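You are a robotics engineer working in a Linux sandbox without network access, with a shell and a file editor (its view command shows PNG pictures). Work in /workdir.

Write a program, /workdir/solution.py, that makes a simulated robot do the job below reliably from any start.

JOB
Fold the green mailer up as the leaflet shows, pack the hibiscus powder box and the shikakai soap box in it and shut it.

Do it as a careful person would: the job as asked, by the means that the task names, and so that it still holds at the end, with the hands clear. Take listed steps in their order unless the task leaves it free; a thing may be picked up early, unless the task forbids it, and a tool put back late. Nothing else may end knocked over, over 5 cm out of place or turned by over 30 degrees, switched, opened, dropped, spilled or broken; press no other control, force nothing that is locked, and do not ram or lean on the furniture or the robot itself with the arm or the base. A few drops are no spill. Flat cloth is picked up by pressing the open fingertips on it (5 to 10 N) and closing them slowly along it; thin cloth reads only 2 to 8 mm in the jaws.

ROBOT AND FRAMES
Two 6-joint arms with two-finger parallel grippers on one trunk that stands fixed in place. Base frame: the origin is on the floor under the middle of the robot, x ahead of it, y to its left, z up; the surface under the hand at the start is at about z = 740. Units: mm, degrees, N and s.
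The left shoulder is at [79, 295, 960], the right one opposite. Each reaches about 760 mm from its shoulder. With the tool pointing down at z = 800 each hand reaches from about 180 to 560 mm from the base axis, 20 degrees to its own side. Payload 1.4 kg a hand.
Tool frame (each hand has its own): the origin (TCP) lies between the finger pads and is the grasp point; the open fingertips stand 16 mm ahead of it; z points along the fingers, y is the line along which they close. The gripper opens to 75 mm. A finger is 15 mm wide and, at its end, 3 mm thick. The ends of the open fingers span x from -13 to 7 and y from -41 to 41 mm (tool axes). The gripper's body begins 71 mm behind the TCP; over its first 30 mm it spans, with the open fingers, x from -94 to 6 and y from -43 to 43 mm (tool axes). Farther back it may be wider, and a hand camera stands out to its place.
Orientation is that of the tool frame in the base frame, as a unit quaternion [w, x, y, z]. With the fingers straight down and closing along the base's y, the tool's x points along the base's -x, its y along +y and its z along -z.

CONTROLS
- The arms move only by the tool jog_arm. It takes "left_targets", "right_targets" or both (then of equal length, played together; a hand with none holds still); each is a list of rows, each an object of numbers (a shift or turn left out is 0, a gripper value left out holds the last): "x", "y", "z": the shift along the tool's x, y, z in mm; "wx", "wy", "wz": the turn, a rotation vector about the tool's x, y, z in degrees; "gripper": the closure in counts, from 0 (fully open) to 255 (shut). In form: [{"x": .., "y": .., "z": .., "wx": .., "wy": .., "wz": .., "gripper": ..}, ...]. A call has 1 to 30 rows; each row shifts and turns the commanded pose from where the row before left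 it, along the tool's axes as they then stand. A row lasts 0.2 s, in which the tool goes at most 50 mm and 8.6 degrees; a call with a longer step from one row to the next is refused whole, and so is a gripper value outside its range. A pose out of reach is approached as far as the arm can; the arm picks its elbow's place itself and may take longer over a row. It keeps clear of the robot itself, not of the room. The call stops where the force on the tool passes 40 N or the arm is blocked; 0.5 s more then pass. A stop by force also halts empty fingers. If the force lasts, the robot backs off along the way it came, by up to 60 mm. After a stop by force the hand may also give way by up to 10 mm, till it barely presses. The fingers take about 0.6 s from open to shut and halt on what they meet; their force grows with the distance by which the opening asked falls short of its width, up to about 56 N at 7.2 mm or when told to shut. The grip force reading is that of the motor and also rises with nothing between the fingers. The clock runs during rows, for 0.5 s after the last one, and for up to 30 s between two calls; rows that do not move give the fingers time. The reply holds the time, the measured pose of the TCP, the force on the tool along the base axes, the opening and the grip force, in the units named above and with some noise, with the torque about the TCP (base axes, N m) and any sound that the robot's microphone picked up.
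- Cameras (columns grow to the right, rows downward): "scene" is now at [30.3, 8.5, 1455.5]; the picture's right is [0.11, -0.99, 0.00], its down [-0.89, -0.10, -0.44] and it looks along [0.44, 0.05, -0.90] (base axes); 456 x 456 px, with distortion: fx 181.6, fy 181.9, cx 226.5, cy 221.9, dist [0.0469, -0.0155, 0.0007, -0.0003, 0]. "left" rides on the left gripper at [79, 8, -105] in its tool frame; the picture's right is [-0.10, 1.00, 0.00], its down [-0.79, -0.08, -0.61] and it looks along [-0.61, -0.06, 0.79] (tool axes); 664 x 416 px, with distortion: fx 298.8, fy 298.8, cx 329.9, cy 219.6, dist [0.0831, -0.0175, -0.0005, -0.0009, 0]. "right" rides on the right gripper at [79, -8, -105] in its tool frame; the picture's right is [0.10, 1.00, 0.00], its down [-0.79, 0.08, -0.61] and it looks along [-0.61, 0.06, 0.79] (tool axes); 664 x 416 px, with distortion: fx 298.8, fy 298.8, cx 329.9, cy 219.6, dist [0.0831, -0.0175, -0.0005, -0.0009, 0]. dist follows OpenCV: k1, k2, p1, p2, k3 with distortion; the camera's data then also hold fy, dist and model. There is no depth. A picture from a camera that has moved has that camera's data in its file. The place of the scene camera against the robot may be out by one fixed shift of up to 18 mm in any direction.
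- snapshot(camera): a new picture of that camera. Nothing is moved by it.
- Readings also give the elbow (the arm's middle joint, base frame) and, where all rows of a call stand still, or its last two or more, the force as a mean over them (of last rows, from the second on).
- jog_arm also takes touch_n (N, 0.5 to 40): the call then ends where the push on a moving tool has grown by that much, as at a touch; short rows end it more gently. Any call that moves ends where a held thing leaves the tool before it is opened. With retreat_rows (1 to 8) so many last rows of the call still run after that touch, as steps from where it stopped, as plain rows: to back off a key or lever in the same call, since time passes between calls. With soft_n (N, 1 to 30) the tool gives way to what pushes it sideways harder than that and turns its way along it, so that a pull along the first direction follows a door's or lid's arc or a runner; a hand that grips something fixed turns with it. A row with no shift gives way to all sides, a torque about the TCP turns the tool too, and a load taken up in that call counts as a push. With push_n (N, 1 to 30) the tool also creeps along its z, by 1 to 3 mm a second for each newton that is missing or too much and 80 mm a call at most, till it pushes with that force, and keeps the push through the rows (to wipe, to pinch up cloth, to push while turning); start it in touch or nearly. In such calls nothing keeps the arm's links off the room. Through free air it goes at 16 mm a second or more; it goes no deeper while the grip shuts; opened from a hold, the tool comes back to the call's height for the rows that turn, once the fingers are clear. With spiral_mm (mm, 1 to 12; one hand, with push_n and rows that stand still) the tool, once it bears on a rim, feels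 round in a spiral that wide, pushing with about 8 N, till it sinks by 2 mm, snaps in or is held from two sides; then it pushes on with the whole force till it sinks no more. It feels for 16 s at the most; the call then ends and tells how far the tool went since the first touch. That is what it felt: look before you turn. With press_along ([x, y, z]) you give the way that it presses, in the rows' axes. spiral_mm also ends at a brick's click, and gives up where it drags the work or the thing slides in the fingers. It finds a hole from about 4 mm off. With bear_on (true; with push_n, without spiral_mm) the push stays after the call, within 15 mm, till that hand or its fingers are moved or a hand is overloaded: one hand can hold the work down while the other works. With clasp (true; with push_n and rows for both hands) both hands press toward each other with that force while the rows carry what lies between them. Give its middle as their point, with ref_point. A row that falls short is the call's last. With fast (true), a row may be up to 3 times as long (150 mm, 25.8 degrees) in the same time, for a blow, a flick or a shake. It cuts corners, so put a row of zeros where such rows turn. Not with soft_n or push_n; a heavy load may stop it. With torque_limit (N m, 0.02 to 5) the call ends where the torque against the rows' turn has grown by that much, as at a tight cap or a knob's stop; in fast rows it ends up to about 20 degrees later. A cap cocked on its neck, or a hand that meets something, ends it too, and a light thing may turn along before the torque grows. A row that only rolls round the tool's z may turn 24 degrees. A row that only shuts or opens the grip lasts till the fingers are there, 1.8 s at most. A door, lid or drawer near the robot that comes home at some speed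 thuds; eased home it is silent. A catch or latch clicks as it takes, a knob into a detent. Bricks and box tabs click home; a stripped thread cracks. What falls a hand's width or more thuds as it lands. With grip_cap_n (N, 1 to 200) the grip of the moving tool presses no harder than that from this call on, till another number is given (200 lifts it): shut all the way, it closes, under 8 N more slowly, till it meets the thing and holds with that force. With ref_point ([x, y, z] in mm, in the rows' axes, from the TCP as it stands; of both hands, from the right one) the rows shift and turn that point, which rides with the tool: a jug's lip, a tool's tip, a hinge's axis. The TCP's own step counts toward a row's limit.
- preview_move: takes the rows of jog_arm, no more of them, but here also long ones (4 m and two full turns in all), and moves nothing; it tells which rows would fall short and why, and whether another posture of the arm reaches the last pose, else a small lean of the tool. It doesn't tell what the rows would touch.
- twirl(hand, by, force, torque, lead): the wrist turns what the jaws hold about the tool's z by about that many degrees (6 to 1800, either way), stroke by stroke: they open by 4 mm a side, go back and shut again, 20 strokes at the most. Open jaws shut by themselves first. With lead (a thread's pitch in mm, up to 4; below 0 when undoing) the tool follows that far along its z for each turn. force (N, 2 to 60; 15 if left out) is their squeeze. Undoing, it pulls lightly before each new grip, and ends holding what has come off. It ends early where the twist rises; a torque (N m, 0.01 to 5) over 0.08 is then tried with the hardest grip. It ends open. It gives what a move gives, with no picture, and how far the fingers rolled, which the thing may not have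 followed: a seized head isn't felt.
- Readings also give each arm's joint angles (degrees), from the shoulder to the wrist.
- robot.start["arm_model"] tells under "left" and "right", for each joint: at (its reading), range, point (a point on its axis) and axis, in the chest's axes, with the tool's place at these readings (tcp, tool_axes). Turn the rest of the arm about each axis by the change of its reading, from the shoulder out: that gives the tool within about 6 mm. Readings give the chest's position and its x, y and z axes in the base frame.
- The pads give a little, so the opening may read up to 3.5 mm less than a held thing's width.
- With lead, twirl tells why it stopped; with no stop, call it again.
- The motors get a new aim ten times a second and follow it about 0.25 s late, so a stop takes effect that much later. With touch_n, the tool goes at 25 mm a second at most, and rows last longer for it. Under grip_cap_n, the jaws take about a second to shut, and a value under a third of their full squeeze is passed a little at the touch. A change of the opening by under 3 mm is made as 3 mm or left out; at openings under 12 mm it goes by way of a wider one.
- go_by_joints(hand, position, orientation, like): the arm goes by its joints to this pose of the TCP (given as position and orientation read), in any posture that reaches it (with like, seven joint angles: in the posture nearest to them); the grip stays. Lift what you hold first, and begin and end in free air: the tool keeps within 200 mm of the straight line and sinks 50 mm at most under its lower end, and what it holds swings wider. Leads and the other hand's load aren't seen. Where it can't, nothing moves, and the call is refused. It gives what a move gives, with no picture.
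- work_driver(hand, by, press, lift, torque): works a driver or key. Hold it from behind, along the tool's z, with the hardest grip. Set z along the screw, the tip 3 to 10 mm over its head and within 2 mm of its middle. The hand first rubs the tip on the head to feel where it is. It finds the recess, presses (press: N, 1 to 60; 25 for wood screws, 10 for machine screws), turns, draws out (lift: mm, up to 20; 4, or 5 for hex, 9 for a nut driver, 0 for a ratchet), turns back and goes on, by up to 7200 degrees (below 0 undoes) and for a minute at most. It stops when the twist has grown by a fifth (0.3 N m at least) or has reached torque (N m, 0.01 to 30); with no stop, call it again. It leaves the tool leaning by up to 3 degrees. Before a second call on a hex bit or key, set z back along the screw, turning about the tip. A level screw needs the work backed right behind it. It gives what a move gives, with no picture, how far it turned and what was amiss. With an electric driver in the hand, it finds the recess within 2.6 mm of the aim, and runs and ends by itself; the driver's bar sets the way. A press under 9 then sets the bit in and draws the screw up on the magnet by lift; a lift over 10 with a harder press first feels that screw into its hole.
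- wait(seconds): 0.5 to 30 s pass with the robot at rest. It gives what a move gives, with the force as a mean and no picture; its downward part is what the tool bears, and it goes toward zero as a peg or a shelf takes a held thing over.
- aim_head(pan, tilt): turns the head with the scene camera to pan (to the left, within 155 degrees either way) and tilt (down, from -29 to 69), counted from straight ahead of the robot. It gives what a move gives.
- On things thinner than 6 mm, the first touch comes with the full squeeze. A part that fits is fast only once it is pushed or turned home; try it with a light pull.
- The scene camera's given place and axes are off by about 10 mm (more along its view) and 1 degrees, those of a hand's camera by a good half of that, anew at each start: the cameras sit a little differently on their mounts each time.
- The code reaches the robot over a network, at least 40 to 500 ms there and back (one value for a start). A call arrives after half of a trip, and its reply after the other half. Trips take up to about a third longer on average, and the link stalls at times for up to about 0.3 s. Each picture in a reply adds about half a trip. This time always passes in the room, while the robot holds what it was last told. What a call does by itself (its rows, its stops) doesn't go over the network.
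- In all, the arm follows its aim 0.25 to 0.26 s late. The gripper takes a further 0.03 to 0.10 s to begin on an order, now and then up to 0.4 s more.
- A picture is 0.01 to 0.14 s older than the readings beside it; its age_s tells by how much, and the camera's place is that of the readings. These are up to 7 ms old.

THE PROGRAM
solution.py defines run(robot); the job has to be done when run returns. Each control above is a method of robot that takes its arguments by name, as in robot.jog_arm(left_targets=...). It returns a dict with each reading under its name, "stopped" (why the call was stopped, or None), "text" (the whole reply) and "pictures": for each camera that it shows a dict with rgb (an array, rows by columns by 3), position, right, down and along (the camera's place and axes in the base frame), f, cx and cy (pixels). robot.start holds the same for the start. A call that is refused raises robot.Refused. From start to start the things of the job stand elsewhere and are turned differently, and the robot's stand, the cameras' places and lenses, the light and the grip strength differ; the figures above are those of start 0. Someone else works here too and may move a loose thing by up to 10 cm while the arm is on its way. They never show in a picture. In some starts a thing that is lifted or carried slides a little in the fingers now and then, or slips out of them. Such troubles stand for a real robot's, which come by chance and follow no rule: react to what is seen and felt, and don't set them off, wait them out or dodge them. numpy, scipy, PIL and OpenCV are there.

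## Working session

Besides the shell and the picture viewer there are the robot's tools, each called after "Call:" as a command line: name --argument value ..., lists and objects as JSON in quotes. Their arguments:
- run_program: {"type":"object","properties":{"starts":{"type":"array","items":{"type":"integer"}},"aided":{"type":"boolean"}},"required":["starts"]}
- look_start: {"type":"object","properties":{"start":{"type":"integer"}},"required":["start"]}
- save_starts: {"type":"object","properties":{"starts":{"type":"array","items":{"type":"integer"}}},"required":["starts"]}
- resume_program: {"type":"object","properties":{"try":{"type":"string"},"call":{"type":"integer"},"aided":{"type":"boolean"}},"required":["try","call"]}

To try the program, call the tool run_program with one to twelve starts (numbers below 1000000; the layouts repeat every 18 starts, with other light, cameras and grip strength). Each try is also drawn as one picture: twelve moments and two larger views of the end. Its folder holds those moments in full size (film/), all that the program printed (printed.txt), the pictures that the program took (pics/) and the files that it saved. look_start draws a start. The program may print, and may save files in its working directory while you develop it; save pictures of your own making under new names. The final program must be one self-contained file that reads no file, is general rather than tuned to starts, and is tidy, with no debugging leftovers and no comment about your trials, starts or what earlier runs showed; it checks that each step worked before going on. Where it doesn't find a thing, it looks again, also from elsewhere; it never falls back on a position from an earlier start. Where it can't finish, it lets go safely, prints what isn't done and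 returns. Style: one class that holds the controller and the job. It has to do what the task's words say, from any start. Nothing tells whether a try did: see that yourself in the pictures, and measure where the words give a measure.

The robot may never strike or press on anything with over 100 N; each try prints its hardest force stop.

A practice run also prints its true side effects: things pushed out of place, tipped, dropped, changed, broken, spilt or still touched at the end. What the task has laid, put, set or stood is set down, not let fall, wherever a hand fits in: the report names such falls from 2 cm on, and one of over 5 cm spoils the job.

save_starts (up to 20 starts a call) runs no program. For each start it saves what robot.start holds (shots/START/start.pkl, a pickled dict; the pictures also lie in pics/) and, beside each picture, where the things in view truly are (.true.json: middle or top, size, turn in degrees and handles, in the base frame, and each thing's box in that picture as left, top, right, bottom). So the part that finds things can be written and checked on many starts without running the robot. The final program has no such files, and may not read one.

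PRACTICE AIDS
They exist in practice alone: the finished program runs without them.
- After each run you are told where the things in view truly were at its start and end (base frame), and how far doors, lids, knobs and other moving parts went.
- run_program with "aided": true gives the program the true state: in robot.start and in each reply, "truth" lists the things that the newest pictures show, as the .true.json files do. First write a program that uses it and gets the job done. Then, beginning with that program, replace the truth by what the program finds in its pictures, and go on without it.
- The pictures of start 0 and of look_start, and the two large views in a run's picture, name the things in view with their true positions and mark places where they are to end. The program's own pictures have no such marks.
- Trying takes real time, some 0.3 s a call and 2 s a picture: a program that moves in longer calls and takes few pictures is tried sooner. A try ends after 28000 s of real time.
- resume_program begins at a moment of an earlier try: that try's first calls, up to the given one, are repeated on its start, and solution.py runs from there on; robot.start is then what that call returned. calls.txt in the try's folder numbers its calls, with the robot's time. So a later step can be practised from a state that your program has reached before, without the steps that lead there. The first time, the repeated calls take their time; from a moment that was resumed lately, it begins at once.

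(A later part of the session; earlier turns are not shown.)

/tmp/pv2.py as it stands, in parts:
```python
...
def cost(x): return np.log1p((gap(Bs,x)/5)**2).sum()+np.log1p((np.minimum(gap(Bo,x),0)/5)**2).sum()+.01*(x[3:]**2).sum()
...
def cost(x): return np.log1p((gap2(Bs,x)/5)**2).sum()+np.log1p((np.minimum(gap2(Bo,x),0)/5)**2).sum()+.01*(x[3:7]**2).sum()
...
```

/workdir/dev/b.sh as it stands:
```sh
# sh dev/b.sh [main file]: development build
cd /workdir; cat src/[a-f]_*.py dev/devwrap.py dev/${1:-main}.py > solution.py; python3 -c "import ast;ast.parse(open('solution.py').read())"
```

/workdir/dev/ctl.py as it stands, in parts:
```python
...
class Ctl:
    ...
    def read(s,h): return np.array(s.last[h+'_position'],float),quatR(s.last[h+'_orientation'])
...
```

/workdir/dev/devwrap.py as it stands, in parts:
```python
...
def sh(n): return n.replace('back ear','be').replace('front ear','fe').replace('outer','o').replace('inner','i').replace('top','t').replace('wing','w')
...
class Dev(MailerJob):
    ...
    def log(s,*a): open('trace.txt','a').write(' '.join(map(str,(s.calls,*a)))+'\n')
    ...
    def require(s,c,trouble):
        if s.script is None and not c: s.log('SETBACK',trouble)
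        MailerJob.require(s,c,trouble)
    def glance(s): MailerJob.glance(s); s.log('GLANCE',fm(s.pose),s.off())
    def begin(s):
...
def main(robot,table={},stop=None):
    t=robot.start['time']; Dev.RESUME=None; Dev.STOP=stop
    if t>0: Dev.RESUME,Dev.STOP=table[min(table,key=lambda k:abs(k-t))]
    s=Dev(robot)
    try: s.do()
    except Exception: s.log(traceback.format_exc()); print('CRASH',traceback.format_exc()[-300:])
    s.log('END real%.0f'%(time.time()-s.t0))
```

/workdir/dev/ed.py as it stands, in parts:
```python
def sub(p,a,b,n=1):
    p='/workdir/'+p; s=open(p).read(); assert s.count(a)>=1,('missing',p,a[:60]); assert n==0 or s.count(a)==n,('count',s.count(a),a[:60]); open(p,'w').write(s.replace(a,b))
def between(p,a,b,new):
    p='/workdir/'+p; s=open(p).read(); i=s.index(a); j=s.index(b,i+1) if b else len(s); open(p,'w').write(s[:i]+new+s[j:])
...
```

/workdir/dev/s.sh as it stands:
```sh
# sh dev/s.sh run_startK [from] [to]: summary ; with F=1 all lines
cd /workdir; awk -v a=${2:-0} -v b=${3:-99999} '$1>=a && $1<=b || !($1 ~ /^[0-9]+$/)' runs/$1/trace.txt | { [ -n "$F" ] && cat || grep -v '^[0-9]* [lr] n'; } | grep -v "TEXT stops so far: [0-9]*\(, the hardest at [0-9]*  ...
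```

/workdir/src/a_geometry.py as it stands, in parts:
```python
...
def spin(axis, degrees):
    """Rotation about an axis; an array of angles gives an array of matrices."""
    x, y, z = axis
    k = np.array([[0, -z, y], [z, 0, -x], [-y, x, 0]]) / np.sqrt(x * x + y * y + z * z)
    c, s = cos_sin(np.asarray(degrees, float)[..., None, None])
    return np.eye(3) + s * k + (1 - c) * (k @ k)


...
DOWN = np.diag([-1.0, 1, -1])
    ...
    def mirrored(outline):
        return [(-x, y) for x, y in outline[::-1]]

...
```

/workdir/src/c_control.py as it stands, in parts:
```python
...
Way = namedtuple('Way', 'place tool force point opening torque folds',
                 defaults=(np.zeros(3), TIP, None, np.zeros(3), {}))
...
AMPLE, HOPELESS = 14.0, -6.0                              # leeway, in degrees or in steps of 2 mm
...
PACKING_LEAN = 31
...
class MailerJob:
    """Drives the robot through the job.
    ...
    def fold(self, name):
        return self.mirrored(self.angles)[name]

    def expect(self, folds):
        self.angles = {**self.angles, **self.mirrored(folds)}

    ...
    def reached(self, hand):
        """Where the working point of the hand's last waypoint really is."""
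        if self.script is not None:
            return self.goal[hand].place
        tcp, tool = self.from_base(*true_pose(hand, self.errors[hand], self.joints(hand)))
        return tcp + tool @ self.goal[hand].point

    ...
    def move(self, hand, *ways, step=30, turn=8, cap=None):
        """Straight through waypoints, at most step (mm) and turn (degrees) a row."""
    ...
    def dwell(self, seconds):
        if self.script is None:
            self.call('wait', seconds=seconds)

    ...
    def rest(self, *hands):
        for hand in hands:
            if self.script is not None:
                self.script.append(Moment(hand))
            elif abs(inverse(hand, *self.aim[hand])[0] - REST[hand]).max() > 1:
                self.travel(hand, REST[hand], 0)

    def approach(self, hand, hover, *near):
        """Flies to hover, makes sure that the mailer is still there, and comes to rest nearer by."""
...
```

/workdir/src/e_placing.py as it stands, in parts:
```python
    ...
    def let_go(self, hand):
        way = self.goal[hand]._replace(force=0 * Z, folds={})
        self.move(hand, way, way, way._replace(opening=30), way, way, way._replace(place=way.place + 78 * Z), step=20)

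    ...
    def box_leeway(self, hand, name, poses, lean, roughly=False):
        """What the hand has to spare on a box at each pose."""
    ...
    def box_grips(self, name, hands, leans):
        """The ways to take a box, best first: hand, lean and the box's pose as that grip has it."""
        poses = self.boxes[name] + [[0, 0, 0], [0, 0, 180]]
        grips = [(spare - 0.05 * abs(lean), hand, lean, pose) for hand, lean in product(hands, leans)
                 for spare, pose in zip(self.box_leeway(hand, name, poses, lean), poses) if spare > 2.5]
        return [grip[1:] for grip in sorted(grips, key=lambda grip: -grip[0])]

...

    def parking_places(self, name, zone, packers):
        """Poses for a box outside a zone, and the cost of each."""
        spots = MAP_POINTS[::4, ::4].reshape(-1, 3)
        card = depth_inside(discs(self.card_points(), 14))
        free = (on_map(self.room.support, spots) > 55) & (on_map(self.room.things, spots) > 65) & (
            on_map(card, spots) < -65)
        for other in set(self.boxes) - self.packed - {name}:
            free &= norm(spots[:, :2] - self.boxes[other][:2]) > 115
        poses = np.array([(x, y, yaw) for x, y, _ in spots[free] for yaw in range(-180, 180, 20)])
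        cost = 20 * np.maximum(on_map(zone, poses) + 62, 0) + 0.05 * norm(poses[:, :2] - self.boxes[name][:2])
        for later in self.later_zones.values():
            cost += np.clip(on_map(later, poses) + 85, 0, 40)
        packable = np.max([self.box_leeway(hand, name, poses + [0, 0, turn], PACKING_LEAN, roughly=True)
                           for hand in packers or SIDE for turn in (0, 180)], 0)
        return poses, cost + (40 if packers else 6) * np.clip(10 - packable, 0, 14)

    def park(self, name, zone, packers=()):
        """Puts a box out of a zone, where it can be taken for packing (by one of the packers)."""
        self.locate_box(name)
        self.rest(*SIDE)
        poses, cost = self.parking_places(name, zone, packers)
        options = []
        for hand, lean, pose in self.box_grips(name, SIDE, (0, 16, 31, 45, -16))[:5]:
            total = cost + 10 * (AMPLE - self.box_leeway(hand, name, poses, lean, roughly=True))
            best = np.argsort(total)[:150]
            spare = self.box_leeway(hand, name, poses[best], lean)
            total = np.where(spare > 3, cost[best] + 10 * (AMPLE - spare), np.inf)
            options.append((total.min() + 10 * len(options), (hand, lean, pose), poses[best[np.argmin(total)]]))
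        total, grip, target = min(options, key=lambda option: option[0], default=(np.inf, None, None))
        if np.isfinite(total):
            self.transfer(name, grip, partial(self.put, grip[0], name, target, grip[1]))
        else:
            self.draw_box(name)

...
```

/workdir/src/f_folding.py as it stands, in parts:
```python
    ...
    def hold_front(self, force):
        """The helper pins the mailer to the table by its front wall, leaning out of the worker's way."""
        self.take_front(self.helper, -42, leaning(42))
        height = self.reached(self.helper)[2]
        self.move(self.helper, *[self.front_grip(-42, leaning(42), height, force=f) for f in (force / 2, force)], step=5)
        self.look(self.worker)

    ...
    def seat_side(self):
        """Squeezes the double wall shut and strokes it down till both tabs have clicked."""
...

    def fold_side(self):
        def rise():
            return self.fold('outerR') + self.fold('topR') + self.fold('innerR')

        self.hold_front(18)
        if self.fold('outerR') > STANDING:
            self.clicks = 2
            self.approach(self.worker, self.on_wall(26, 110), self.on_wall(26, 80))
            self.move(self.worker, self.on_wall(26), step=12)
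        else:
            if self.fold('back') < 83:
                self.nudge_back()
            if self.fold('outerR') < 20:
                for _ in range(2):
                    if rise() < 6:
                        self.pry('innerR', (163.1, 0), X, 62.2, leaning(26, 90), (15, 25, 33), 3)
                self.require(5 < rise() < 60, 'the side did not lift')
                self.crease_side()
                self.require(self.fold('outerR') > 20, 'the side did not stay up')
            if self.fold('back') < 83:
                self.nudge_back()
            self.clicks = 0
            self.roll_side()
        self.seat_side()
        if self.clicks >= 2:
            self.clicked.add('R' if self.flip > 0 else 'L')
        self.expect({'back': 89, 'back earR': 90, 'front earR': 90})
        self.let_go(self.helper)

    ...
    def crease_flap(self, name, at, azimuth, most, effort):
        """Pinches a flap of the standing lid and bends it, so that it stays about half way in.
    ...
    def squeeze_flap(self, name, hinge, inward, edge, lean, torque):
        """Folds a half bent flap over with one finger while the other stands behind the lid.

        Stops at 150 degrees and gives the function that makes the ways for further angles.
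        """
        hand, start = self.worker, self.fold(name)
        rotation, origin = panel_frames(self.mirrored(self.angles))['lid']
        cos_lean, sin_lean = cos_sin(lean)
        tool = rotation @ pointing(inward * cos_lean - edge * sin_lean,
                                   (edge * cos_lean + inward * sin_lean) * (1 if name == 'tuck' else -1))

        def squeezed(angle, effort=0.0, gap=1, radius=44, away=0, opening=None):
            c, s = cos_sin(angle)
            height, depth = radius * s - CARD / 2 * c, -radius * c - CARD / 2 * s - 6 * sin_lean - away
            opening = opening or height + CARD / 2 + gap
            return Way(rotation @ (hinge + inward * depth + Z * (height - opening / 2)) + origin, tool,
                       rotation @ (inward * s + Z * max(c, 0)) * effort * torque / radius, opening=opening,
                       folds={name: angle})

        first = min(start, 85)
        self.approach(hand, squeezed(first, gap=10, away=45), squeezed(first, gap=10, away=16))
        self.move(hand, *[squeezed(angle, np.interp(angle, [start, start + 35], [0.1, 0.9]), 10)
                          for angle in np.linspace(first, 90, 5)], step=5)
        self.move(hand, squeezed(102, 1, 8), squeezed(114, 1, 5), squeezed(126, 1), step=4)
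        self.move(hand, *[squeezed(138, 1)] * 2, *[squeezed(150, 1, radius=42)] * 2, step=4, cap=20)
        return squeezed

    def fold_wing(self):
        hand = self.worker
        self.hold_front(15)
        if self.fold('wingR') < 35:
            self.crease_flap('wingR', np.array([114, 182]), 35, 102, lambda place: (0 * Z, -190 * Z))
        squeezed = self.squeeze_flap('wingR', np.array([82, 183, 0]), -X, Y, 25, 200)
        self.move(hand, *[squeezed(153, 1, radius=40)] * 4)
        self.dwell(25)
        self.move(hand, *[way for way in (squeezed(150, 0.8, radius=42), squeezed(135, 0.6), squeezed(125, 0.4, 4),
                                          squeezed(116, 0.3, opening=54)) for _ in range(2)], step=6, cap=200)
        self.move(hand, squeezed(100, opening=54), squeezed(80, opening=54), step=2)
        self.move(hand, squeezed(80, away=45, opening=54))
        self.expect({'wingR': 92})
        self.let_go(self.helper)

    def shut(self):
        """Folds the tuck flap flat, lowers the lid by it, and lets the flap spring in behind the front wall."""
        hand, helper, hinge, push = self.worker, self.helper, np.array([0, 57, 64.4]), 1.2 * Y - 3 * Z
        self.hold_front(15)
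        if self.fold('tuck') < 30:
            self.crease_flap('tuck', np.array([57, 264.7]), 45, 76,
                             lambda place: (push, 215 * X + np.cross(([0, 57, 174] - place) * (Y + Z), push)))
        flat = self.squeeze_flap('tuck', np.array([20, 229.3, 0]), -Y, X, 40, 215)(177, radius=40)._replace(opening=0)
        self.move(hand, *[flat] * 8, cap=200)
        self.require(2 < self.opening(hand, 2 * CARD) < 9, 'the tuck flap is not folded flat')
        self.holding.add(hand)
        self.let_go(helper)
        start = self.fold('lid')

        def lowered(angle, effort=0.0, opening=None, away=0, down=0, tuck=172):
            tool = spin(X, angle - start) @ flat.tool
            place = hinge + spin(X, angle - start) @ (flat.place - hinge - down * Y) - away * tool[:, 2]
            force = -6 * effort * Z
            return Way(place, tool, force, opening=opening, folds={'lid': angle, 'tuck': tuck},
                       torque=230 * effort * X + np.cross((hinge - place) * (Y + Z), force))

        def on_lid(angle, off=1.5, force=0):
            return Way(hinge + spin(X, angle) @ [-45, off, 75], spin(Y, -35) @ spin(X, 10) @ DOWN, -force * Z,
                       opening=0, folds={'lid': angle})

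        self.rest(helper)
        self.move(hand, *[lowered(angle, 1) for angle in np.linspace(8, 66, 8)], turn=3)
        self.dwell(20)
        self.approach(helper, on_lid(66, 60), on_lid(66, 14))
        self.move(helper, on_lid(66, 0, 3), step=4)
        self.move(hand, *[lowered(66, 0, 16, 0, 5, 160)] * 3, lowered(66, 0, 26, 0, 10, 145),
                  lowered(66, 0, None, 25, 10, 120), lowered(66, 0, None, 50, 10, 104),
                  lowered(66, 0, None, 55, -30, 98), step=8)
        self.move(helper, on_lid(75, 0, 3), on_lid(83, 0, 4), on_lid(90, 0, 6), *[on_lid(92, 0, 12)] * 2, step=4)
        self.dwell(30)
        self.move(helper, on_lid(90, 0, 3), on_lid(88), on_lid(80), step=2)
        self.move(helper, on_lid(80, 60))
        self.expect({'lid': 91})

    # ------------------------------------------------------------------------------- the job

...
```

```bash
cd /workdir; grep -n -A22 "def seat_side" runs/080_start0/solution.py; F=1 sh dev/s.sh 080_start0 449 470 | cut -c1-110;  F=1 sh dev/s.sh 080_start2 522 536 | cut -c1-110; grep SAVE runs/081_start{11,0,2,13}/trace.txt | grep -v "not " | cut -d: -f1,2 | tr '\n' ' ' | sed 's/runs\///g; s/\/trace.txt//g; s/SAVE prepared//g; s/real[0-9]*//g'
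```

```text
1972:    def seat_side(self):
1973-        """Squeezes the double wall shut and strokes it down till both tabs have clicked."""
1974-        hand, tool = self.worker, along_side(90, 28)
1975-
1976-        def on_wall(opening, height=24, force=0):
1977-            return Way(np.array([90.6, 3, height]), tool, -force * Z, low_corner(tool), opening,
1978-                       folds=side_angles(90, 82, 98))
1979-
1980-        for stroke in range(4):
1981-            self.move(hand, *[on_wall(0)] * 8, cap=200)
1982-            self.move(hand, *[on_wall(0)] * 6, cap=14)
1983-            height = self.reached(hand)[2]
1984-            for force in (12, 20, 24, 27, 30):
1985-                self.move(hand, *[on_wall(0, height, force)] * 2, step=3)
1986-                if self.reached(hand)[2] < 10:
1987-                    break
1988-            height = self.reached(hand)[2]
1989-            self.move(hand, *[on_wall(0, height)] * 2, step=3)
1990-            if stroke and self.clicks >= 2:
1991-                break
1992-            self.move(hand, *[on_wall(14, height)] * 3, on_wall(14))
1993-        self.move(hand, *[on_wall(26, height)] * 3, on_wall(26, 110), cap=200)
1994-
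449 r n18 g48,3,63 e1,-2,-5 F0,1,0 op75.0/0 mv-5.1,2.4,0.3 oR=90 beR=91 tR=71 iR=35  
450 r n15 g65,3,27 e1,1,3 F-0,-0,4 op29.7/1 mv-5.1,2.4,0.3 b=86 feR=91 tR=96 iR=53  
450 > seat_side
451 r n8 g91,3,24 e1,1,6 F1,-0,5 op8.7/24 mv-5.2,3.4,0.3 beR=90 tR=69 iR=111  
452 r n6 g91,3,24 e1,1,6 F1,-0,4 op8.7/24 mv-5.2,3.4,0.3   
453 r n18 g91,3,30 e1,-0,-1 F-1,0,12 op8.7/24 mv-5.2,3.4,0.3   
454 r n13 g91,3,30 e3,-1,-3 F-1,0,19 op8.7/24 mv-5.2,3.4,0.3   
455 r n7 g91,3,30 e6,-3,-5 F-0,-1,21 op8.7/24 mv-5.2,3.4,0.3 tR=71 iR=109  
456 r n6 g91,3,30 e6,-4,-5 F-1,1,23 op9.0/25 mv-5.2,3.4,0.3   
457 r n6 g91,3,30 e8,-5,-10 F-0,-0,26 op9.0/24 mv-5.2,3.4,0.3 tR=80 iR=100 CLICK 
459 r n42 g91,3,20 e1,2,8 F3,-3,6 op9.0/25 mv-5.2,3.4,0.3 b=88  
460 r n4 g91,3,24 e2,1,-1 F1,-0,-0 op14.0/0 mv-5.2,3.4,0.3   
461 r n8 g91,3,24 e1,1,-1 F1,-1,-1 op8.5/56 mv-5.2,3.4,0.3   
462 r n6 g91,3,24 e1,0,-1 F1,-1,-0 op9.2/18 mv-5.2,3.4,0.3   
463 r n19 g91,3,23 e2,-0,-2 F0,-1,12 op9.2/18 mv-5.2,3.4,0.3   
464 r n13 g91,3,23 e4,-2,-3 F1,-1,19 op9.2/18 mv-5.2,3.4,0.3   
465 r n7 g91,3,23 e6,-4,-5 F1,-1,23 op9.2/17 mv-5.2,3.4,0.3   
466 r n6 g91,3,23 e6,-4,-7 F0,-0,23 op9.2/17 mv-5.2,3.4,0.3   
467 r n6 g91,3,23 e7,-5,-13 F-1,1,24 op9.2/18 mv-5.2,3.4,0.3   
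469 r n42 g91,3,10 e2,1,4 F3,-2,2 op9.2/15 mv-5.2,3.4,0.3   
470 r n7 g91,3,110 e1,2,-3 F-0,-0,-2 op26.0/0 mv-5.2,3.4,0.3 lid=0 wR=2  
522 l n3 g175,3,74 e1,-2,-5 F2,0,1 op20.0/0 mv1.6,-4.7,0.0   
523 l n19 g48,3,63 e-1,-1,-6 F4,-3,2 op74.9/1 mv1.6,-4.7,0.0 oR=90 beR=90 tR=70 iR=36  
524 l n15 g65,3,27 e1,-1,-1 F-0,-0,3 op30.2/1 mv1.6,-4.7,0.0 feR=90 tR=99 iR=52  
524 > seat_side
525 l n8 g91,3,24 e1,-1,4 F0,-0,2 op8.6/58 mv1.3,-3.7,0.0 tR=77 iR=103  
526 l n6 g91,3,24 e0,-1,4 F-0,-0,3 op9.1/15 mv1.3,-3.7,0.0   
527 l n23 g91,3,28 e1,-2,-3 F2,-1,12 op9.1/15 mv1.3,-3.7,0.0   
528 l n16 g91,3,28 e2,-5,-6 F-0,0,19 op9.2/15 mv1.3,-3.7,0.0 b=89 tR=80 iR=100 CLICK 
529 l n9 g91,3,28 e4,-6,-11 F-1,1,20 op9.2/16 mv1.3,-3.7,0.0   
530 l n7 g91,3,28 e5,-7,-17 F-1,1,21 op9.3/16 mv1.3,-3.7,0.0   
531 TEXT stops so far: 1 | stopped in row 7 (left hand): the arm was blocked; the commanded pose is now the me
531 SETBACK stopped in row 7 (left hand): the arm was blocked; the commanded pose is now the measured one
531 l n7 g91,3,28 e-0,1,-18 F1,-0,-0 op9.1/15 mv-0.4,-1.1,0.0   stopped in row 7 (left hand): the arm was bloc
531 > recover
532 l n13 fly 465,56,812 e12 mv0.1,-3.0,0.0 iR=98  
533 r n13 fly 482,-112,830 e9 mv0.1,-3.0,0.0   
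534 l n11 fly 255,297,1013 e7 mv11.3,-6.2,2.0   
535 r n16 fly 253,-293,1010 e4 mv11.3,-6.2,2.0   
081_start11:161  t273  081_start11:251  t518  081_start11:325  t711  081_start11:379  t862  081_start11:433  t1022  081_start11:527  t1296  081_start11:586  t1472  081_start11:645  t1650  081_start11:705  t1831  081_start0:74  t154  081_start0:149  t373  081_start0:221  t567  081_start0:274  t725  081_start0:342  t911  081_start0:447  t1201  081_start0:536  t1432  081_start0:565  t1487  081_start0:609  t1572  081_start0:669  t1731  081_start0:713  t1868  081_start0:755  t1988  081_start2:81  t162  081_start2:152  t375  081_start2:226  t565  081_start2:278  t712  081_start2:329  t860  081_start2:427  t1122  081_start2:519  t1352  081_start2:551  t1409  081_start2:596  t1488  081_start2:656  t1646  081_start2:717  t1805  081_start2:774  t1987  081_start2:793  t2026  081_start13:111  t195  081_start13:184  t397  081_start13:258  t584  081_start13:309  t733  081_start13:362  t882  081_start13:458  t1137  081_start13:518  t1289  081_start13:591  t1477  081_start13:640  t1560  081_start13:713  t1672  081_start13:775  t1776  081_start13:834  t1874  081_start13:899  t1980  
```

```bash
cd /workdir; cat dev/ed.py; cat > /tmp/e1.py <<'E'
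exec(open('/workdir/dev/ed.py').read())
between(F,"    def seat_side(self):","    def fold_side(self):",'''    def seat_side(self):
        """Squeezes the double wall shut and strokes it down till both tabs have clicked.

        The grip is light, for the outer finger has to slide before the inner wall can sink.
        """
        hand, on_wall = self.worker, self.on_wall
        for stroke, squeeze in enumerate((13, 13, 16, 10, 13)):
            if stroke:
                self.move(hand, *[self.goal[hand]._replace(opening=20)] * 2, on_wall(20, 48), *[on_wall(12, 48)] * 2,
                          on_wall(12), step=8, cap=200)
            self.move(hand, *[on_wall(0)] * 8, cap=200)
            self.require(6 < self.opening(hand, 8.7) < 12, 'the side wall is not in the jaws')
            self.move(hand, *[on_wall(0)] * 6, cap=squeeze)
            start = self.reached(hand)[2]
            for force in (12, 18, 22, 25, 28, 31):
                self.move(hand, *[on_wall(None, start, force)] * 2, step=3)
                if self.reached(hand)[2] < 15:
                    break
            self.move(hand, *[on_wall(None, self.reached(hand)[2] + 4)] * 2, step=6)
            if stroke and self.clicks >= 2:
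                break
        self.move(hand, *[self.goal[hand]._replace(opening=26)] * 3, on_wall(26, 110), cap=200)

''')
sub(F,'''        Stops at 150 degrees and gives the function that makes the ways for further angles.
''','''        Stops at 138 degrees and gives the function that makes the ways for further angles.
''')
sub(F,'''        self.move(hand, *[squeezed(138, 1)] * 2, *[squeezed(150, 1, radius=42)] * 2, step=4, cap=20)
''','''        self.move(hand, *[squeezed(138, 1)] * 3, step=4, cap=20)
''')
sub(F,'''        self.move(hand, *[squeezed(153, 1, radius=40)] * 4)
''','''        self.move(hand, *[squeezed(150, 1, radius=42)] * 2, *[squeezed(153, 1, radius=40)] * 4, step=4)
''')
between(F,"    def shut(self):","    # ------------------------------------------------------------------------------- the job",'''    def shut(self):
        """Lowers the lid with the tuck flap squeezed under it, and lets the flap spring against the front wall.

        The flap is not folded flat, for it is its spring that keeps the lid down.
        """
        hand, helper, hinge, push = self.worker, self.helper, np.array([0, 57, 64.4]), 1.2 * Y - 3 * Z
        self.hold_front(15)
        if self.fold('tuck') < 30:
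            self.crease_flap('tuck', np.array([57, 264.7]), 45, 76,
                             lambda place: (push, 215 * X + np.cross(([0, 57, 174] - place) * (Y + Z), push)))
        held = self.squeeze_flap('tuck', np.array([20, 229.3, 0]), -Y, X, 40, 215)(138)
        start = self.fold('lid')

        def lowered(angle, effort=0.0, opening=None, away=0, up=0, tuck=130):
            tool = spin(X, angle - start) @ held.tool
            place = hinge + spin(X, angle - start) @ (held.place - hinge + up * Y) - away * tool[:, 2]
            force = spin(X, angle) @ [0, -np.interp(angle, [0, 25], [1, 2.8]), -np.interp(angle, [0, 45], [5, 1.5])]
            return Way(place, tool, effort * force, opening=opening, folds={'lid': angle, 'tuck': tuck})

        def on_lid(angle, off=1.5, force=0):
            return Way(hinge + spin(X, angle) @ [-45, off, 75], spin(Y, -35) @ spin(X, 10) @ DOWN, -force * Z,
                       opening=0, folds={'lid': angle})

        self.move(hand, lowered(start, 0.7), step=4)
        self.holding.add(hand)
        self.let_go(helper)
        self.rest(helper)
        for angle in np.linspace(start + 6, 66, 9):
            self.move(hand, lowered(angle, 1), turn=3)
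        self.approach(helper, on_lid(66, 60), on_lid(66, 14))
        self.move(helper, on_lid(66, 0, 3), step=4)
        self.move(hand, *[lowered(66, 0, held.opening + 8, 0, 4)] * 2, lowered(66, 0, None, 25, 4, 110),
                  lowered(66, 0, None, 50, 4, 103), lowered(66, 0, None, 55, 35, 103), step=6)
        self.move(helper, on_lid(75, 0, 4), on_lid(83, 0, 5), on_lid(90, 0, 7), *[on_lid(92, 0, 12)] * 2, step=4)
        self.dwell(30)
        self.move(helper, on_lid(90, 0, 3), on_lid(88), on_lid(80), step=2)
        self.move(helper, on_lid(80, 60))
        self.expect({'lid': 91, 'tuck': 89})

''')
# parking: exact packability
sub(E,'''        packable = np.max([self.box_leeway(hand, name, poses + [0, 0, turn], PACKING_LEAN, roughly=True)
                           for hand in packers or SIDE for turn in (0, 180)], 0)
        return poses, cost + (40 if packers else 6) * np.clip(10 - packable, 0, 14)
''','''        return poses, cost

    def packing_cost(self, name, poses, packers, roughly=False):
        """How hard it would be to take a box for packing from each pose."""
        spare = np.max([self.box_leeway(hand, name, poses + [0, 0, turn], PACKING_LEAN, roughly)
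                        for hand in packers or SIDE for turn in (0, 180)], 0)
        return (40 if packers else 6) * np.clip(10 - spare, 0, 14)
''')
sub(E,"    def parking_places(self, name, zone, packers):","    def parking_places(self, name, zone):")
between(E,"        poses, cost = self.parking_places(name, zone, packers)","        total, grip, target = min(options",'''        poses, cost = self.parking_places(name, zone)
        rough_cost, options = cost + self.packing_cost(name, poses, packers, roughly=True), []
        for hand, lean, pose in self.box_grips(name, SIDE, (0, 16, 31, 45, -16))[:5]:
            order = np.argsort(rough_cost + 10 * (AMPLE - self.box_leeway(hand, name, poses, lean, roughly=True)))
            best = np.r_[order[:100], order[100:800:7]]
            spare = self.box_leeway(hand, name, poses[best], lean)
            total = cost[best] + self.packing_cost(name, poses[best], packers) + 10 * (AMPLE - spare)
            total[spare < 3] = np.inf
            options.append((total.min() + 10 * len(options), (hand, lean, pose), poses[best[np.argmin(total)]]))
''')
E
python3 /tmp/e1.py; grep -n "def park" -A18 src/e_placing.py | tail -22; cat dev/off.py
```

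```text
def sub(p,a,b,n=1):
    p='/workdir/'+p; s=open(p).read(); assert s.count(a)>=1,('missing',p,a[:60]); assert n==0 or s.count(a)==n,('count',s.count(a),a[:60]); open(p,'w').write(s.replace(a,b))
def between(p,a,b,new):
    p='/workdir/'+p; s=open(p).read(); i=s.index(a); j=s.index(b,i+1) if b else len(s); open(p,'w').write(s[:i]+new+s[j:])
A,B,C,D,E,F=['src/'+n+'.py' for n in 'a_geometry b_vision c_control d_looking e_placing f_folding'.split()]; W='dev/devwrap.py'
331-                        for hand in packers or SIDE for turn in (0, 180)], 0)
332-        return (40 if packers else 6) * np.clip(10 - spare, 0, 14)
--
334:    def park(self, name, zone, packers=()):
335-        """Puts a box out of a zone, where it can be taken for packing (by one of the packers)."""
336-        self.locate_box(name)
337-        self.rest(*SIDE)
338-        poses, cost = self.parking_places(name, zone)
339-        rough_cost, options = cost + self.packing_cost(name, poses, packers, roughly=True), []
340-        for hand, lean, pose in self.box_grips(name, SIDE, (0, 16, 31, 45, -16))[:5]:
341-            order = np.argsort(rough_cost + 10 * (AMPLE - self.box_leeway(hand, name, poses, lean, roughly=True)))
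342-            best = np.r_[order[:100], order[100:800:7]]
343-            spare = self.box_leeway(hand, name, poses[best], lean)
344-            total = cost[best] + self.packing_cost(name, poses[best], packers) + 10 * (AMPLE - spare)
345-            total[spare < 3] = np.inf
346-            options.append((total.min() + 10 * len(options), (hand, lean, pose), poses[best[np.argmin(total)]]))
347-        total, grip, target = min(options, key=lambda option: option[0], default=(np.inf, None, None))
348-        if np.isfinite(total):
349-            self.transfer(name, grip, partial(self.put, grip[0], name, target, grip[1]))
350-        else:
351-            self.draw_box(name)
352-
"""offline job object from a saved state"""
import glob,pickle,time,sys
exec(''.join(open(f).read() for f in sorted(glob.glob('/workdir/src/[a-f]_*.py'))))
np.set_printoptions(precision=1,suppress=True,linewidth=220)
class Fake:
    class Refused(Exception): pass
    def __init__(s):
        s.start={'text':'','stopped':None}
        for h in SIDE:
            c=forward(h,REST[h]); s.start.update({h+'_position':c.tcp,h+'_orientation':np.roll(Rotation.from_matrix(c.tool).as_quat(),1),h+'_opening':0,h+'_gripper_force':0})
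def job(path):
    j=MailerJob(Fake()); d=pickle.load(open(path,'rb')); j.__dict__.update({k:d[k] for k in('errors','pose','angles','boxes','packed','scene_camera')}); j.room=Room(*d['room']); return j
def explain(j,script,pose,rigid=ARM_BALLS,thr=8):
    poses=np.array([pose],float); yaw,centre=on_table(poses); resting={h:j.balls(h,REST[h][None],0) for h in SIDE}; arms=dict(resting); worst={}
    for i,m in enumerate(script):
        if m.tcp is None: arms[m.hand]=resting[m.hand]; continue
        q,margin,cmd=j.postures(m,poses); chain=forward(m.hand,q)._replace(tcp=centre+yaw@m.tcp,tool=yaw@m.tool); balls=arms[m.hand]=arm_balls(chain,m.opening)
        own=(balls[:,:rigid]-centre[:,None])@yaw; card=panel_cuboids(panel_frames(m.angles))
        apart=norm(balls[:,:BULKY_BALLS,None]-arms[OTHER[m.hand]][:,None,:BULKY_BALLS])-RADII[:BULKY_BALLS]-RADII[:BULKY_BALLS,None]
        jn=np.minimum(q-LIMITS[:,0],LIMITS[:,1]-q)[0].argmin()+1
        v={f'joint{jn}':margin[0],'cmd':joint_margin(cmd)[0]+5,'room':j.room_gap(balls,RADII)[0],'trunk':(cuboid_gap(balls,TRUNK)-RADII).min(),'card':(cuboid_gap(own,card)-RADII[:rigid]).min(),'table':(own[...,2]-RADII[:rigid]).min(),'arms':min(apart[:,:ARM_BALLS].min(),apart[...,:ARM_BALLS].min()),'cardlee':j.card_leeway(m.angles,poses)[0]}
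        if m.place[2]<6: v['support']=on_map(j.room.support,centre+yaw@m.place)[0]
        for k,a in v.items():
            if a<worst.get(k,(thr*(1 if k[0]=='j' or k in('cmd','cardlee') else 3),))[0]: worst[k]=(round(a),i,m.hand[0],m.place.round().astype(int).tolist())
    return worst
```

```bash
cd /workdir; python3 - <<'E'
exec(open('/workdir/dev/ed.py').read())
sub(W,"    def glance(s):","""    def dwell(s,seconds):
        MailerJob.dwell(s,seconds)
        if s.script is None and s.RESUME and seconds>=20: s.robot.snapshot(camera='scene'); s.log('DWELL',*[f'{sh(n)}={a:.1f}' for n,a in s.mirrored(s.tang).items() if n in('back','lid','tuck','front')])
    def glance(s):""")
E
cat > dev/main.py <<'E'

def run(robot): main(robot,{1022:(('081_start11',433),'hibiscus'),1805:(('081_start2',717),None),1988:(('081_start0',755),None),1560:(('081_start13',640),None)})
E
sh dev/b.sh
```

```text
(no output)
```

Call:
resume_program --try "081_start2" --call 717 --aided true

```text
start 2: the program ran to its end; ended at 1912 s after 64 calls; force stops 0; side effects: none; picture: runs/082_start2/film.png
truly, at the start (base frame, mm): green mailer middle [307.0, -15.0, 741.0], turned -108.0 degrees; hibiscus powder box middle [332.0, 310.0, 749.0], turned -19.0 degrees; green mailer inside top [311.0, -16.0, 743.0], turned -108.0 degrees; shikakai soap box middle [278.0, 211.0, 749.0], turned -140.0 degrees; green mailer front wall middle [224.0, 12.0, 741.0], turned to 0.0 degrees (shut 90.0, open 0.0); green mailer right outer wall middle [269.0, -134.0, 741.0], turned to -0.0 degrees (shut 90.0, open 0.0); green mailer right front ear middle [190.0, -97.0, 741.0], turned to -0.0 degrees (shut 90.0, open 0.0); green mailer left inner wall middle [367.0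, 170.0, 741.0], turned to 0.0 degrees (shut 90.0, open 0.0); green mailer back wall middle [391.0, -42.0, 741.0], turned to -0.0 degrees (shut 90.0, open 0.0); green mailer right wall top middle [258.0, -167.0, 741.0], turned to 0.0 degrees (shut 90.0, open 0.0); green mailer right back ear middle [355.0, -151.0, 741.0], turned to 0.0 degrees (shut 90.0, open 0.0); green mailer left wall top middle [356.0, 138.0, 741.0], turned to 0.0 degrees (shut 90.0, open 0.0); green mailer right inner wall middle [248.0, -199.0, 741.0], turned to 0.0 degrees (shut 90.0, open 0.0); green mailer left front ear middle [260.0, 121.0, 741.0], turned to -0.0 degrees (shut 90.0, open 0.0); green mailer left outer wall middle [346.0, 104.0, 741.0], turned to -0.0 degrees (shut 90.0, open 0.0); green mailer left back ear middle [425.0, 68.0, 741.0], turned to 0.0 degrees (shut 90.0, open 0.0)
truly, at the end (base frame, mm): green mailer middle [421.0, -63.0, 741.0], turned -75.0 degrees; hibiscus powder box middle [433.0, -93.0, 752.0], turned 12.0 degrees; green mailer inside top [425.0, -62.0, 743.0], turned -75.0 degrees; shikakai soap box middle [420.0, -31.0, 752.0], turned 14.0 degrees; green mailer right lid wing middle [475.0, -132.0, 860.0], turned to 92.2 degrees (shut 90.0, open 0.0); green mailer right wall top middle [444.0, -150.0, 805.0], turned to 79.3 degrees (shut 90.0, open 0.0); green mailer right front ear middle [413.0, -158.0, 772.0], turned to 89.5 degrees (shut 90.0, open 0.0); green mailer right outer wall middle [445.0, -153.0, 773.0], turned to 89.6 degrees (shut 90.0, open 0.0); green mailer right inner wall middle [443.0, -146.0, 775.0], turned to 100.0 degrees (shut 90.0, open 0.0); green mailer front wall middle [366.0, -78.0, 773.0], turned to 89.1 degrees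 (shut 90.0, open 0.0); green mailer tuck flap middle [478.0, -48.0, 942.0], turned to 0.1 degrees (shut 90.0, open 0.0); green mailer left lid wing middle [433.0, 24.0, 860.0], turned to 93.6 degrees (shut 90.0, open 0.0); green mailer right back ear middle [475.0, -142.0, 772.0], turned to 89.5 degrees (shut 90.0, open 0.0); green mailer lid middle [476.0, -48.0, 859.0], turned to -0.8 degrees (shut 90.0, open 0.0); green mailer left wall top middle [397.0, 24.0, 805.0], turned to 80.5 degrees (shut 90.0, open 0.0); green mailer left outer wall middle [396.0, 27.0, 773.0], turned to 89.6 degrees (shut 90.0, open 0.0)
truly, parts that move: green mailer front wall turns from 90 (shut) to 0 (open) degrees: 0 at the start, 0 to 145.6 on the way, 89.1 at the end; green mailer right outer wall turns from 90 (shut) to 0 (open) degrees: -0 at the start, -0.1 to 90.5 on the way, 89.6 at the end; green mailer right front ear turns from 90 (shut) to 0 (open) degrees: -0 at the start, -21.1 to 160.1 on the way, 89.5 at the end; green mailer left inner wall turns from 90 (shut) to 0 (open) degrees: 0 at the start, 0 to 107.3 on the way, 98.7 at the end; green mailer back wall turns from 90 (shut) to 0 (open) degrees: -0 at the start, -0.1 to 92.4 on the way, 89.8 at the end; green mailer right wall top turns from 90 (shut) to 0 (open) degrees: 0 at the start, -2.8 to 94 on the way, 79.3 at the end; green mailer right back ear turns from 90 (shut) to 0 (open) degrees: 0 at the start, -14.3 to 146.9 on the way, 89.5 at the end; green mailer left wall top turns from 90 (shut) to 0 (open) degrees: 0 at the start, -2.3 to 99.2 on the way, 80.5 at the end
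Not finished (the hibiscus powder box already lies in the mailer): the hibiscus powder box is not packed; the shikakai soap box is not packed; the right wing is not in; the left wing is not in; the lid is not shut
```

Call:
resume_program --try "081_start11" --call 433 --aided true

```text
start 11: the program ran to its end; ended at 1747 s after 264 calls; force stops 0; side effects: none; picture: runs/083_start11/film.png
truly, at the start (base frame, mm): green mailer middle [461.0, -266.0, 741.0], turned 95.0 degrees; hibiscus powder box middle [598.0, 135.0, 749.0], turned -169.0 degrees; green mailer inside top [457.0, -267.0, 743.0], turned 95.0 degrees; shikakai soap box middle [588.0, -36.0, 749.0], turned -136.0 degrees; green mailer lid middle [287.0, -281.0, 741.0], turned to -0.0 degrees (shut 90.0, open 0.0); green mailer back wall middle [373.0, -274.0, 741.0], turned to -0.0 degrees (shut 90.0, open 0.0); green mailer right lid wing middle [278.0, -176.0, 741.0], turned to 0.0 degrees (shut 90.0, open 0.0); green mailer right back ear middle [365.0, -159.0, 741.0], turned to 0.0 degrees (shut 90.0, open 0.0); green mailer tuck flap middle [204.0, -287.0, 741.0], turned to 0.0 degrees (shut 90.0, open 0.0); green mailer left lid wing middle [295.0, -386.0, 741.0], turned to 0.0 degrees (shut 90.0, open 0.0); green mailer left back ear middle [384.0, -388.0, 741.0], turned to 0.0 degrees (shut 90.0, open 0.0); green mailer right outer wall middle [450.0, -142.0, 741.0], turned to -0.0 degrees (shut 90.0, open 0.0); green mailer right wall top middle [448.0, -107.0, 741.0], turned to 0.0 degrees (shut 90.0, open 0.0); green mailer right inner wall middle [445.0, -73.0, 741.0], turned to 0.0 degrees (shut 90.0, open 0.0); green mailer left outer wall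 middle [471.0, -391.0, 741.0], turned to -0.0 degrees (shut 90.0, open 0.0); green mailer front wall middle [548.0, -259.0, 741.0], turned to 0.0 degrees (shut 90.0, open 0.0)
truly, at the end (base frame, mm): green mailer middle [505.0, 31.0, 741.0], turned -115.0 degrees; hibiscus powder box middle [678.0, 247.0, 749.0], turned 177.0 degrees; green mailer inside top [509.0, 30.0, 743.0], turned -115.0 degrees; shikakai soap box middle [642.0, -199.0, 749.0], turned -160.0 degrees; green mailer right wall top middle [450.0, -91.0, 794.0], turned to 26.7 degrees (shut 90.0, open 0.0); green mailer right inner wall middle [459.0, -69.0, 817.0], turned to 63.2 degrees (shut 90.0, open 0.0); green mailer right lid wing middle [528.0, -95.0, 855.0], turned to 0.6 degrees (shut 90.0, open 0.0); folded uniform shorts middle [43.0, -492.0, 763.0], turned -135.0 degrees; green mailer right outer wall middle [458.0, -72.0, 766.0], turned to 50.5 degrees (shut 90.0, open 0.0); green mailer left front ear middle [512.0, 125.0, 773.0], turned to 94.4 degrees (shut 90.0, open 0.0); green mailer front wall middle [453.0, 56.0, 773.0], turned to 87.2 degrees (shut 90.0, open 0.0); green mailer right front ear middle [439.0, -35.0, 773.0], turned to 94.8 degrees (shut 90.0, open 0.0); uniform shorts middle [263.0, -619.0, 767.0], its own corners (two of the hem, then the upper outer ends) [[290.0, -641.0, 746.0], [301.0, -648.0, 753.0], [232.0, -671.0, 745.0], [184.0, -564.0, 747.0]], the middle of its top edge [150.0, -647.0, 749.0], 34% lying open; green mailer right back ear middle [508.0, -70.0, 779.0], turned to 87.1 degrees (shut 90.0, open 0.0); washing tray middle [253.0, -628.0, 762.0], turned -135.0 degrees; green mailer tuck flap middle [562.0, 6.0, 936.0], turned to 0.0 degrees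 (shut 90.0, open 0.0)
truly, parts that move: green mailer lid turns from 90 (shut) to 0 (open) degrees: -0 at the start, -0.6 to 41.3 on the way, 29.6 at the end; green mailer back wall turns from 90 (shut) to 0 (open) degrees: -0 at the start, -0.3 to 83.6 on the way, 67.9 at the end; green mailer right lid wing turns from 90 (shut) to 0 (open) degrees: 0 at the start, -0.4 to 0.6 on the way, 0.6 at the end; green mailer right back ear turns from 90 (shut) to 0 (open) degrees: 0 at the start, -12.4 to 146.9 on the way, 87.1 at the end; green mailer tuck flap turns from 90 (shut) to 0 (open) degrees: 0 at the start, 0 to 0.4 on the way, 0 at the end; green mailer left lid wing turns from 90 (shut) to 0 (open) degrees: 0 at the start, -1.4 to 30.2 on the way, 0.2 at the end; green mailer left back ear turns from 90 (shut) to 0 (open) degrees: 0 at the start, -12.4 to 139.7 on the way, 82.9 at the end; green mailer right outer wall turns from 90 (shut) to 0 (open) degrees: -0 at the start, -1 to 90.6 on the way, 50.5 at the end
Not finished (the mailer cannot be made out): the right side is not locked; the left side is not locked; the hibiscus powder box is not packed; the shikakai soap box is not packed; the right wing is not in; the left wing is not in; the lid is not shut
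```

```bash
cd /workdir; ls runs | tail -3; F=1 sh dev/s.sh 082_start2 744 | cut -c1-130
```

```text
081_start2
082_start2
083_start11
744 SETBACK the hibiscus powder box already lies in the mailer
744 > recover
747 l n9 fly 408,61,953 e1 mv-1.9,-3.4,-0.3   
749 r n5 fly 357,-178,984 e3 mv-1.9,-3.4,-0.3   
750 LOOK 0.76 4s 425,-64,-75 mv-2.0,-3.1,-0.1 f=90 b=89 oR=88 tR=82/79 iR=98 beR=90 feR=90 wR=92 oL=91 tL=82 iL=98 beL=90 feL=90 w
750 PREP hibiscus powde 425,-64,-75 1 left leeway 13 0s
750 SAVE prepared t1864 real37
751 r n5 fly 250,-294,1010 e1 mv-2.0,-3.1,-0.1   
752 l n7 fly 251,294,1012 e2 mv-2.0,-3.1,-0.1   
753 SETBACK the hibiscus powder box already lies in the mailer
753 > recover
756 l n5 fly 342,128,966 e2 mv-2.0,-3.1,-0.1   
758 r n11 fly 479,-196,965 e3 mv-2.0,-3.1,-0.1   
759 LOOK 0.82 4s 425,-63,-75 mv-0.5,-3.8,-0.1 f=89 b=90 oR=92/90 tR=82/79 iR=98 beR=90 feR=90 wR=94/92 oL=91 tL=82 iL=98 beL=90 fe
759 PREP hibiscus powde 425,-63,-75 1 left leeway 14 0s
759 SAVE prepared t1877 real44
760 r n10 fly 252,-295,1011 e2 mv-0.5,-3.8,-0.1   
761 l n5 fly 250,295,1009 e1 mv-0.5,-3.8,-0.1   
762 SETBACK the hibiscus powder box already lies in the mailer
762 > recover
765 l n15 fly 312,74,953 e4 mv-0.5,-3.8,-0.1   
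767 r n4 fly 351,-196,1031 e4 mv-0.5,-3.8,-0.1   
768 LOOK 0.83 5s 424,-65,-75 mv-2.4,-2.6,-0.4 f=89 b=89 oR=88 tR=82/79 iR=98 beR=90 feR=90 wR=93 [L] wL=93
768 PREP hibiscus powde 424,-65,-75 1 left leeway 13 0s
768 SAVE prepared t1892 real52
769 r n4 fly 253,-294,1010 e3 mv-2.4,-2.6,-0.4   
770 l n15 fly 252,295,1009 e3 mv-2.4,-2.6,-0.4   
771 SETBACK the hibiscus powder box already lies in the mailer
771 > recover
774 l n5 fly 344,131,967 e4 mv-2.4,-2.6,-0.4   
776 r n3 fly 335,-233,996 e1 mv-2.4,-2.6,-0.4   
777 LOOK 0.83 4s 425,-63,-75 mv-1.3,-3.4,-0.1 f=89 b=89 oR=89 tR=82/79 iR=98 beR=90 feR=90 wR=92 oL=91 tL=82 iL=98 beL=90 feL=90 w
777 > recover
778 l n5 fly 251,294,1011 e2 mv-1.3,-3.4,-0.1   
779 r n3 fly 250,-294,1009 e2 mv-1.3,-3.4,-0.1   
781 END real61
```

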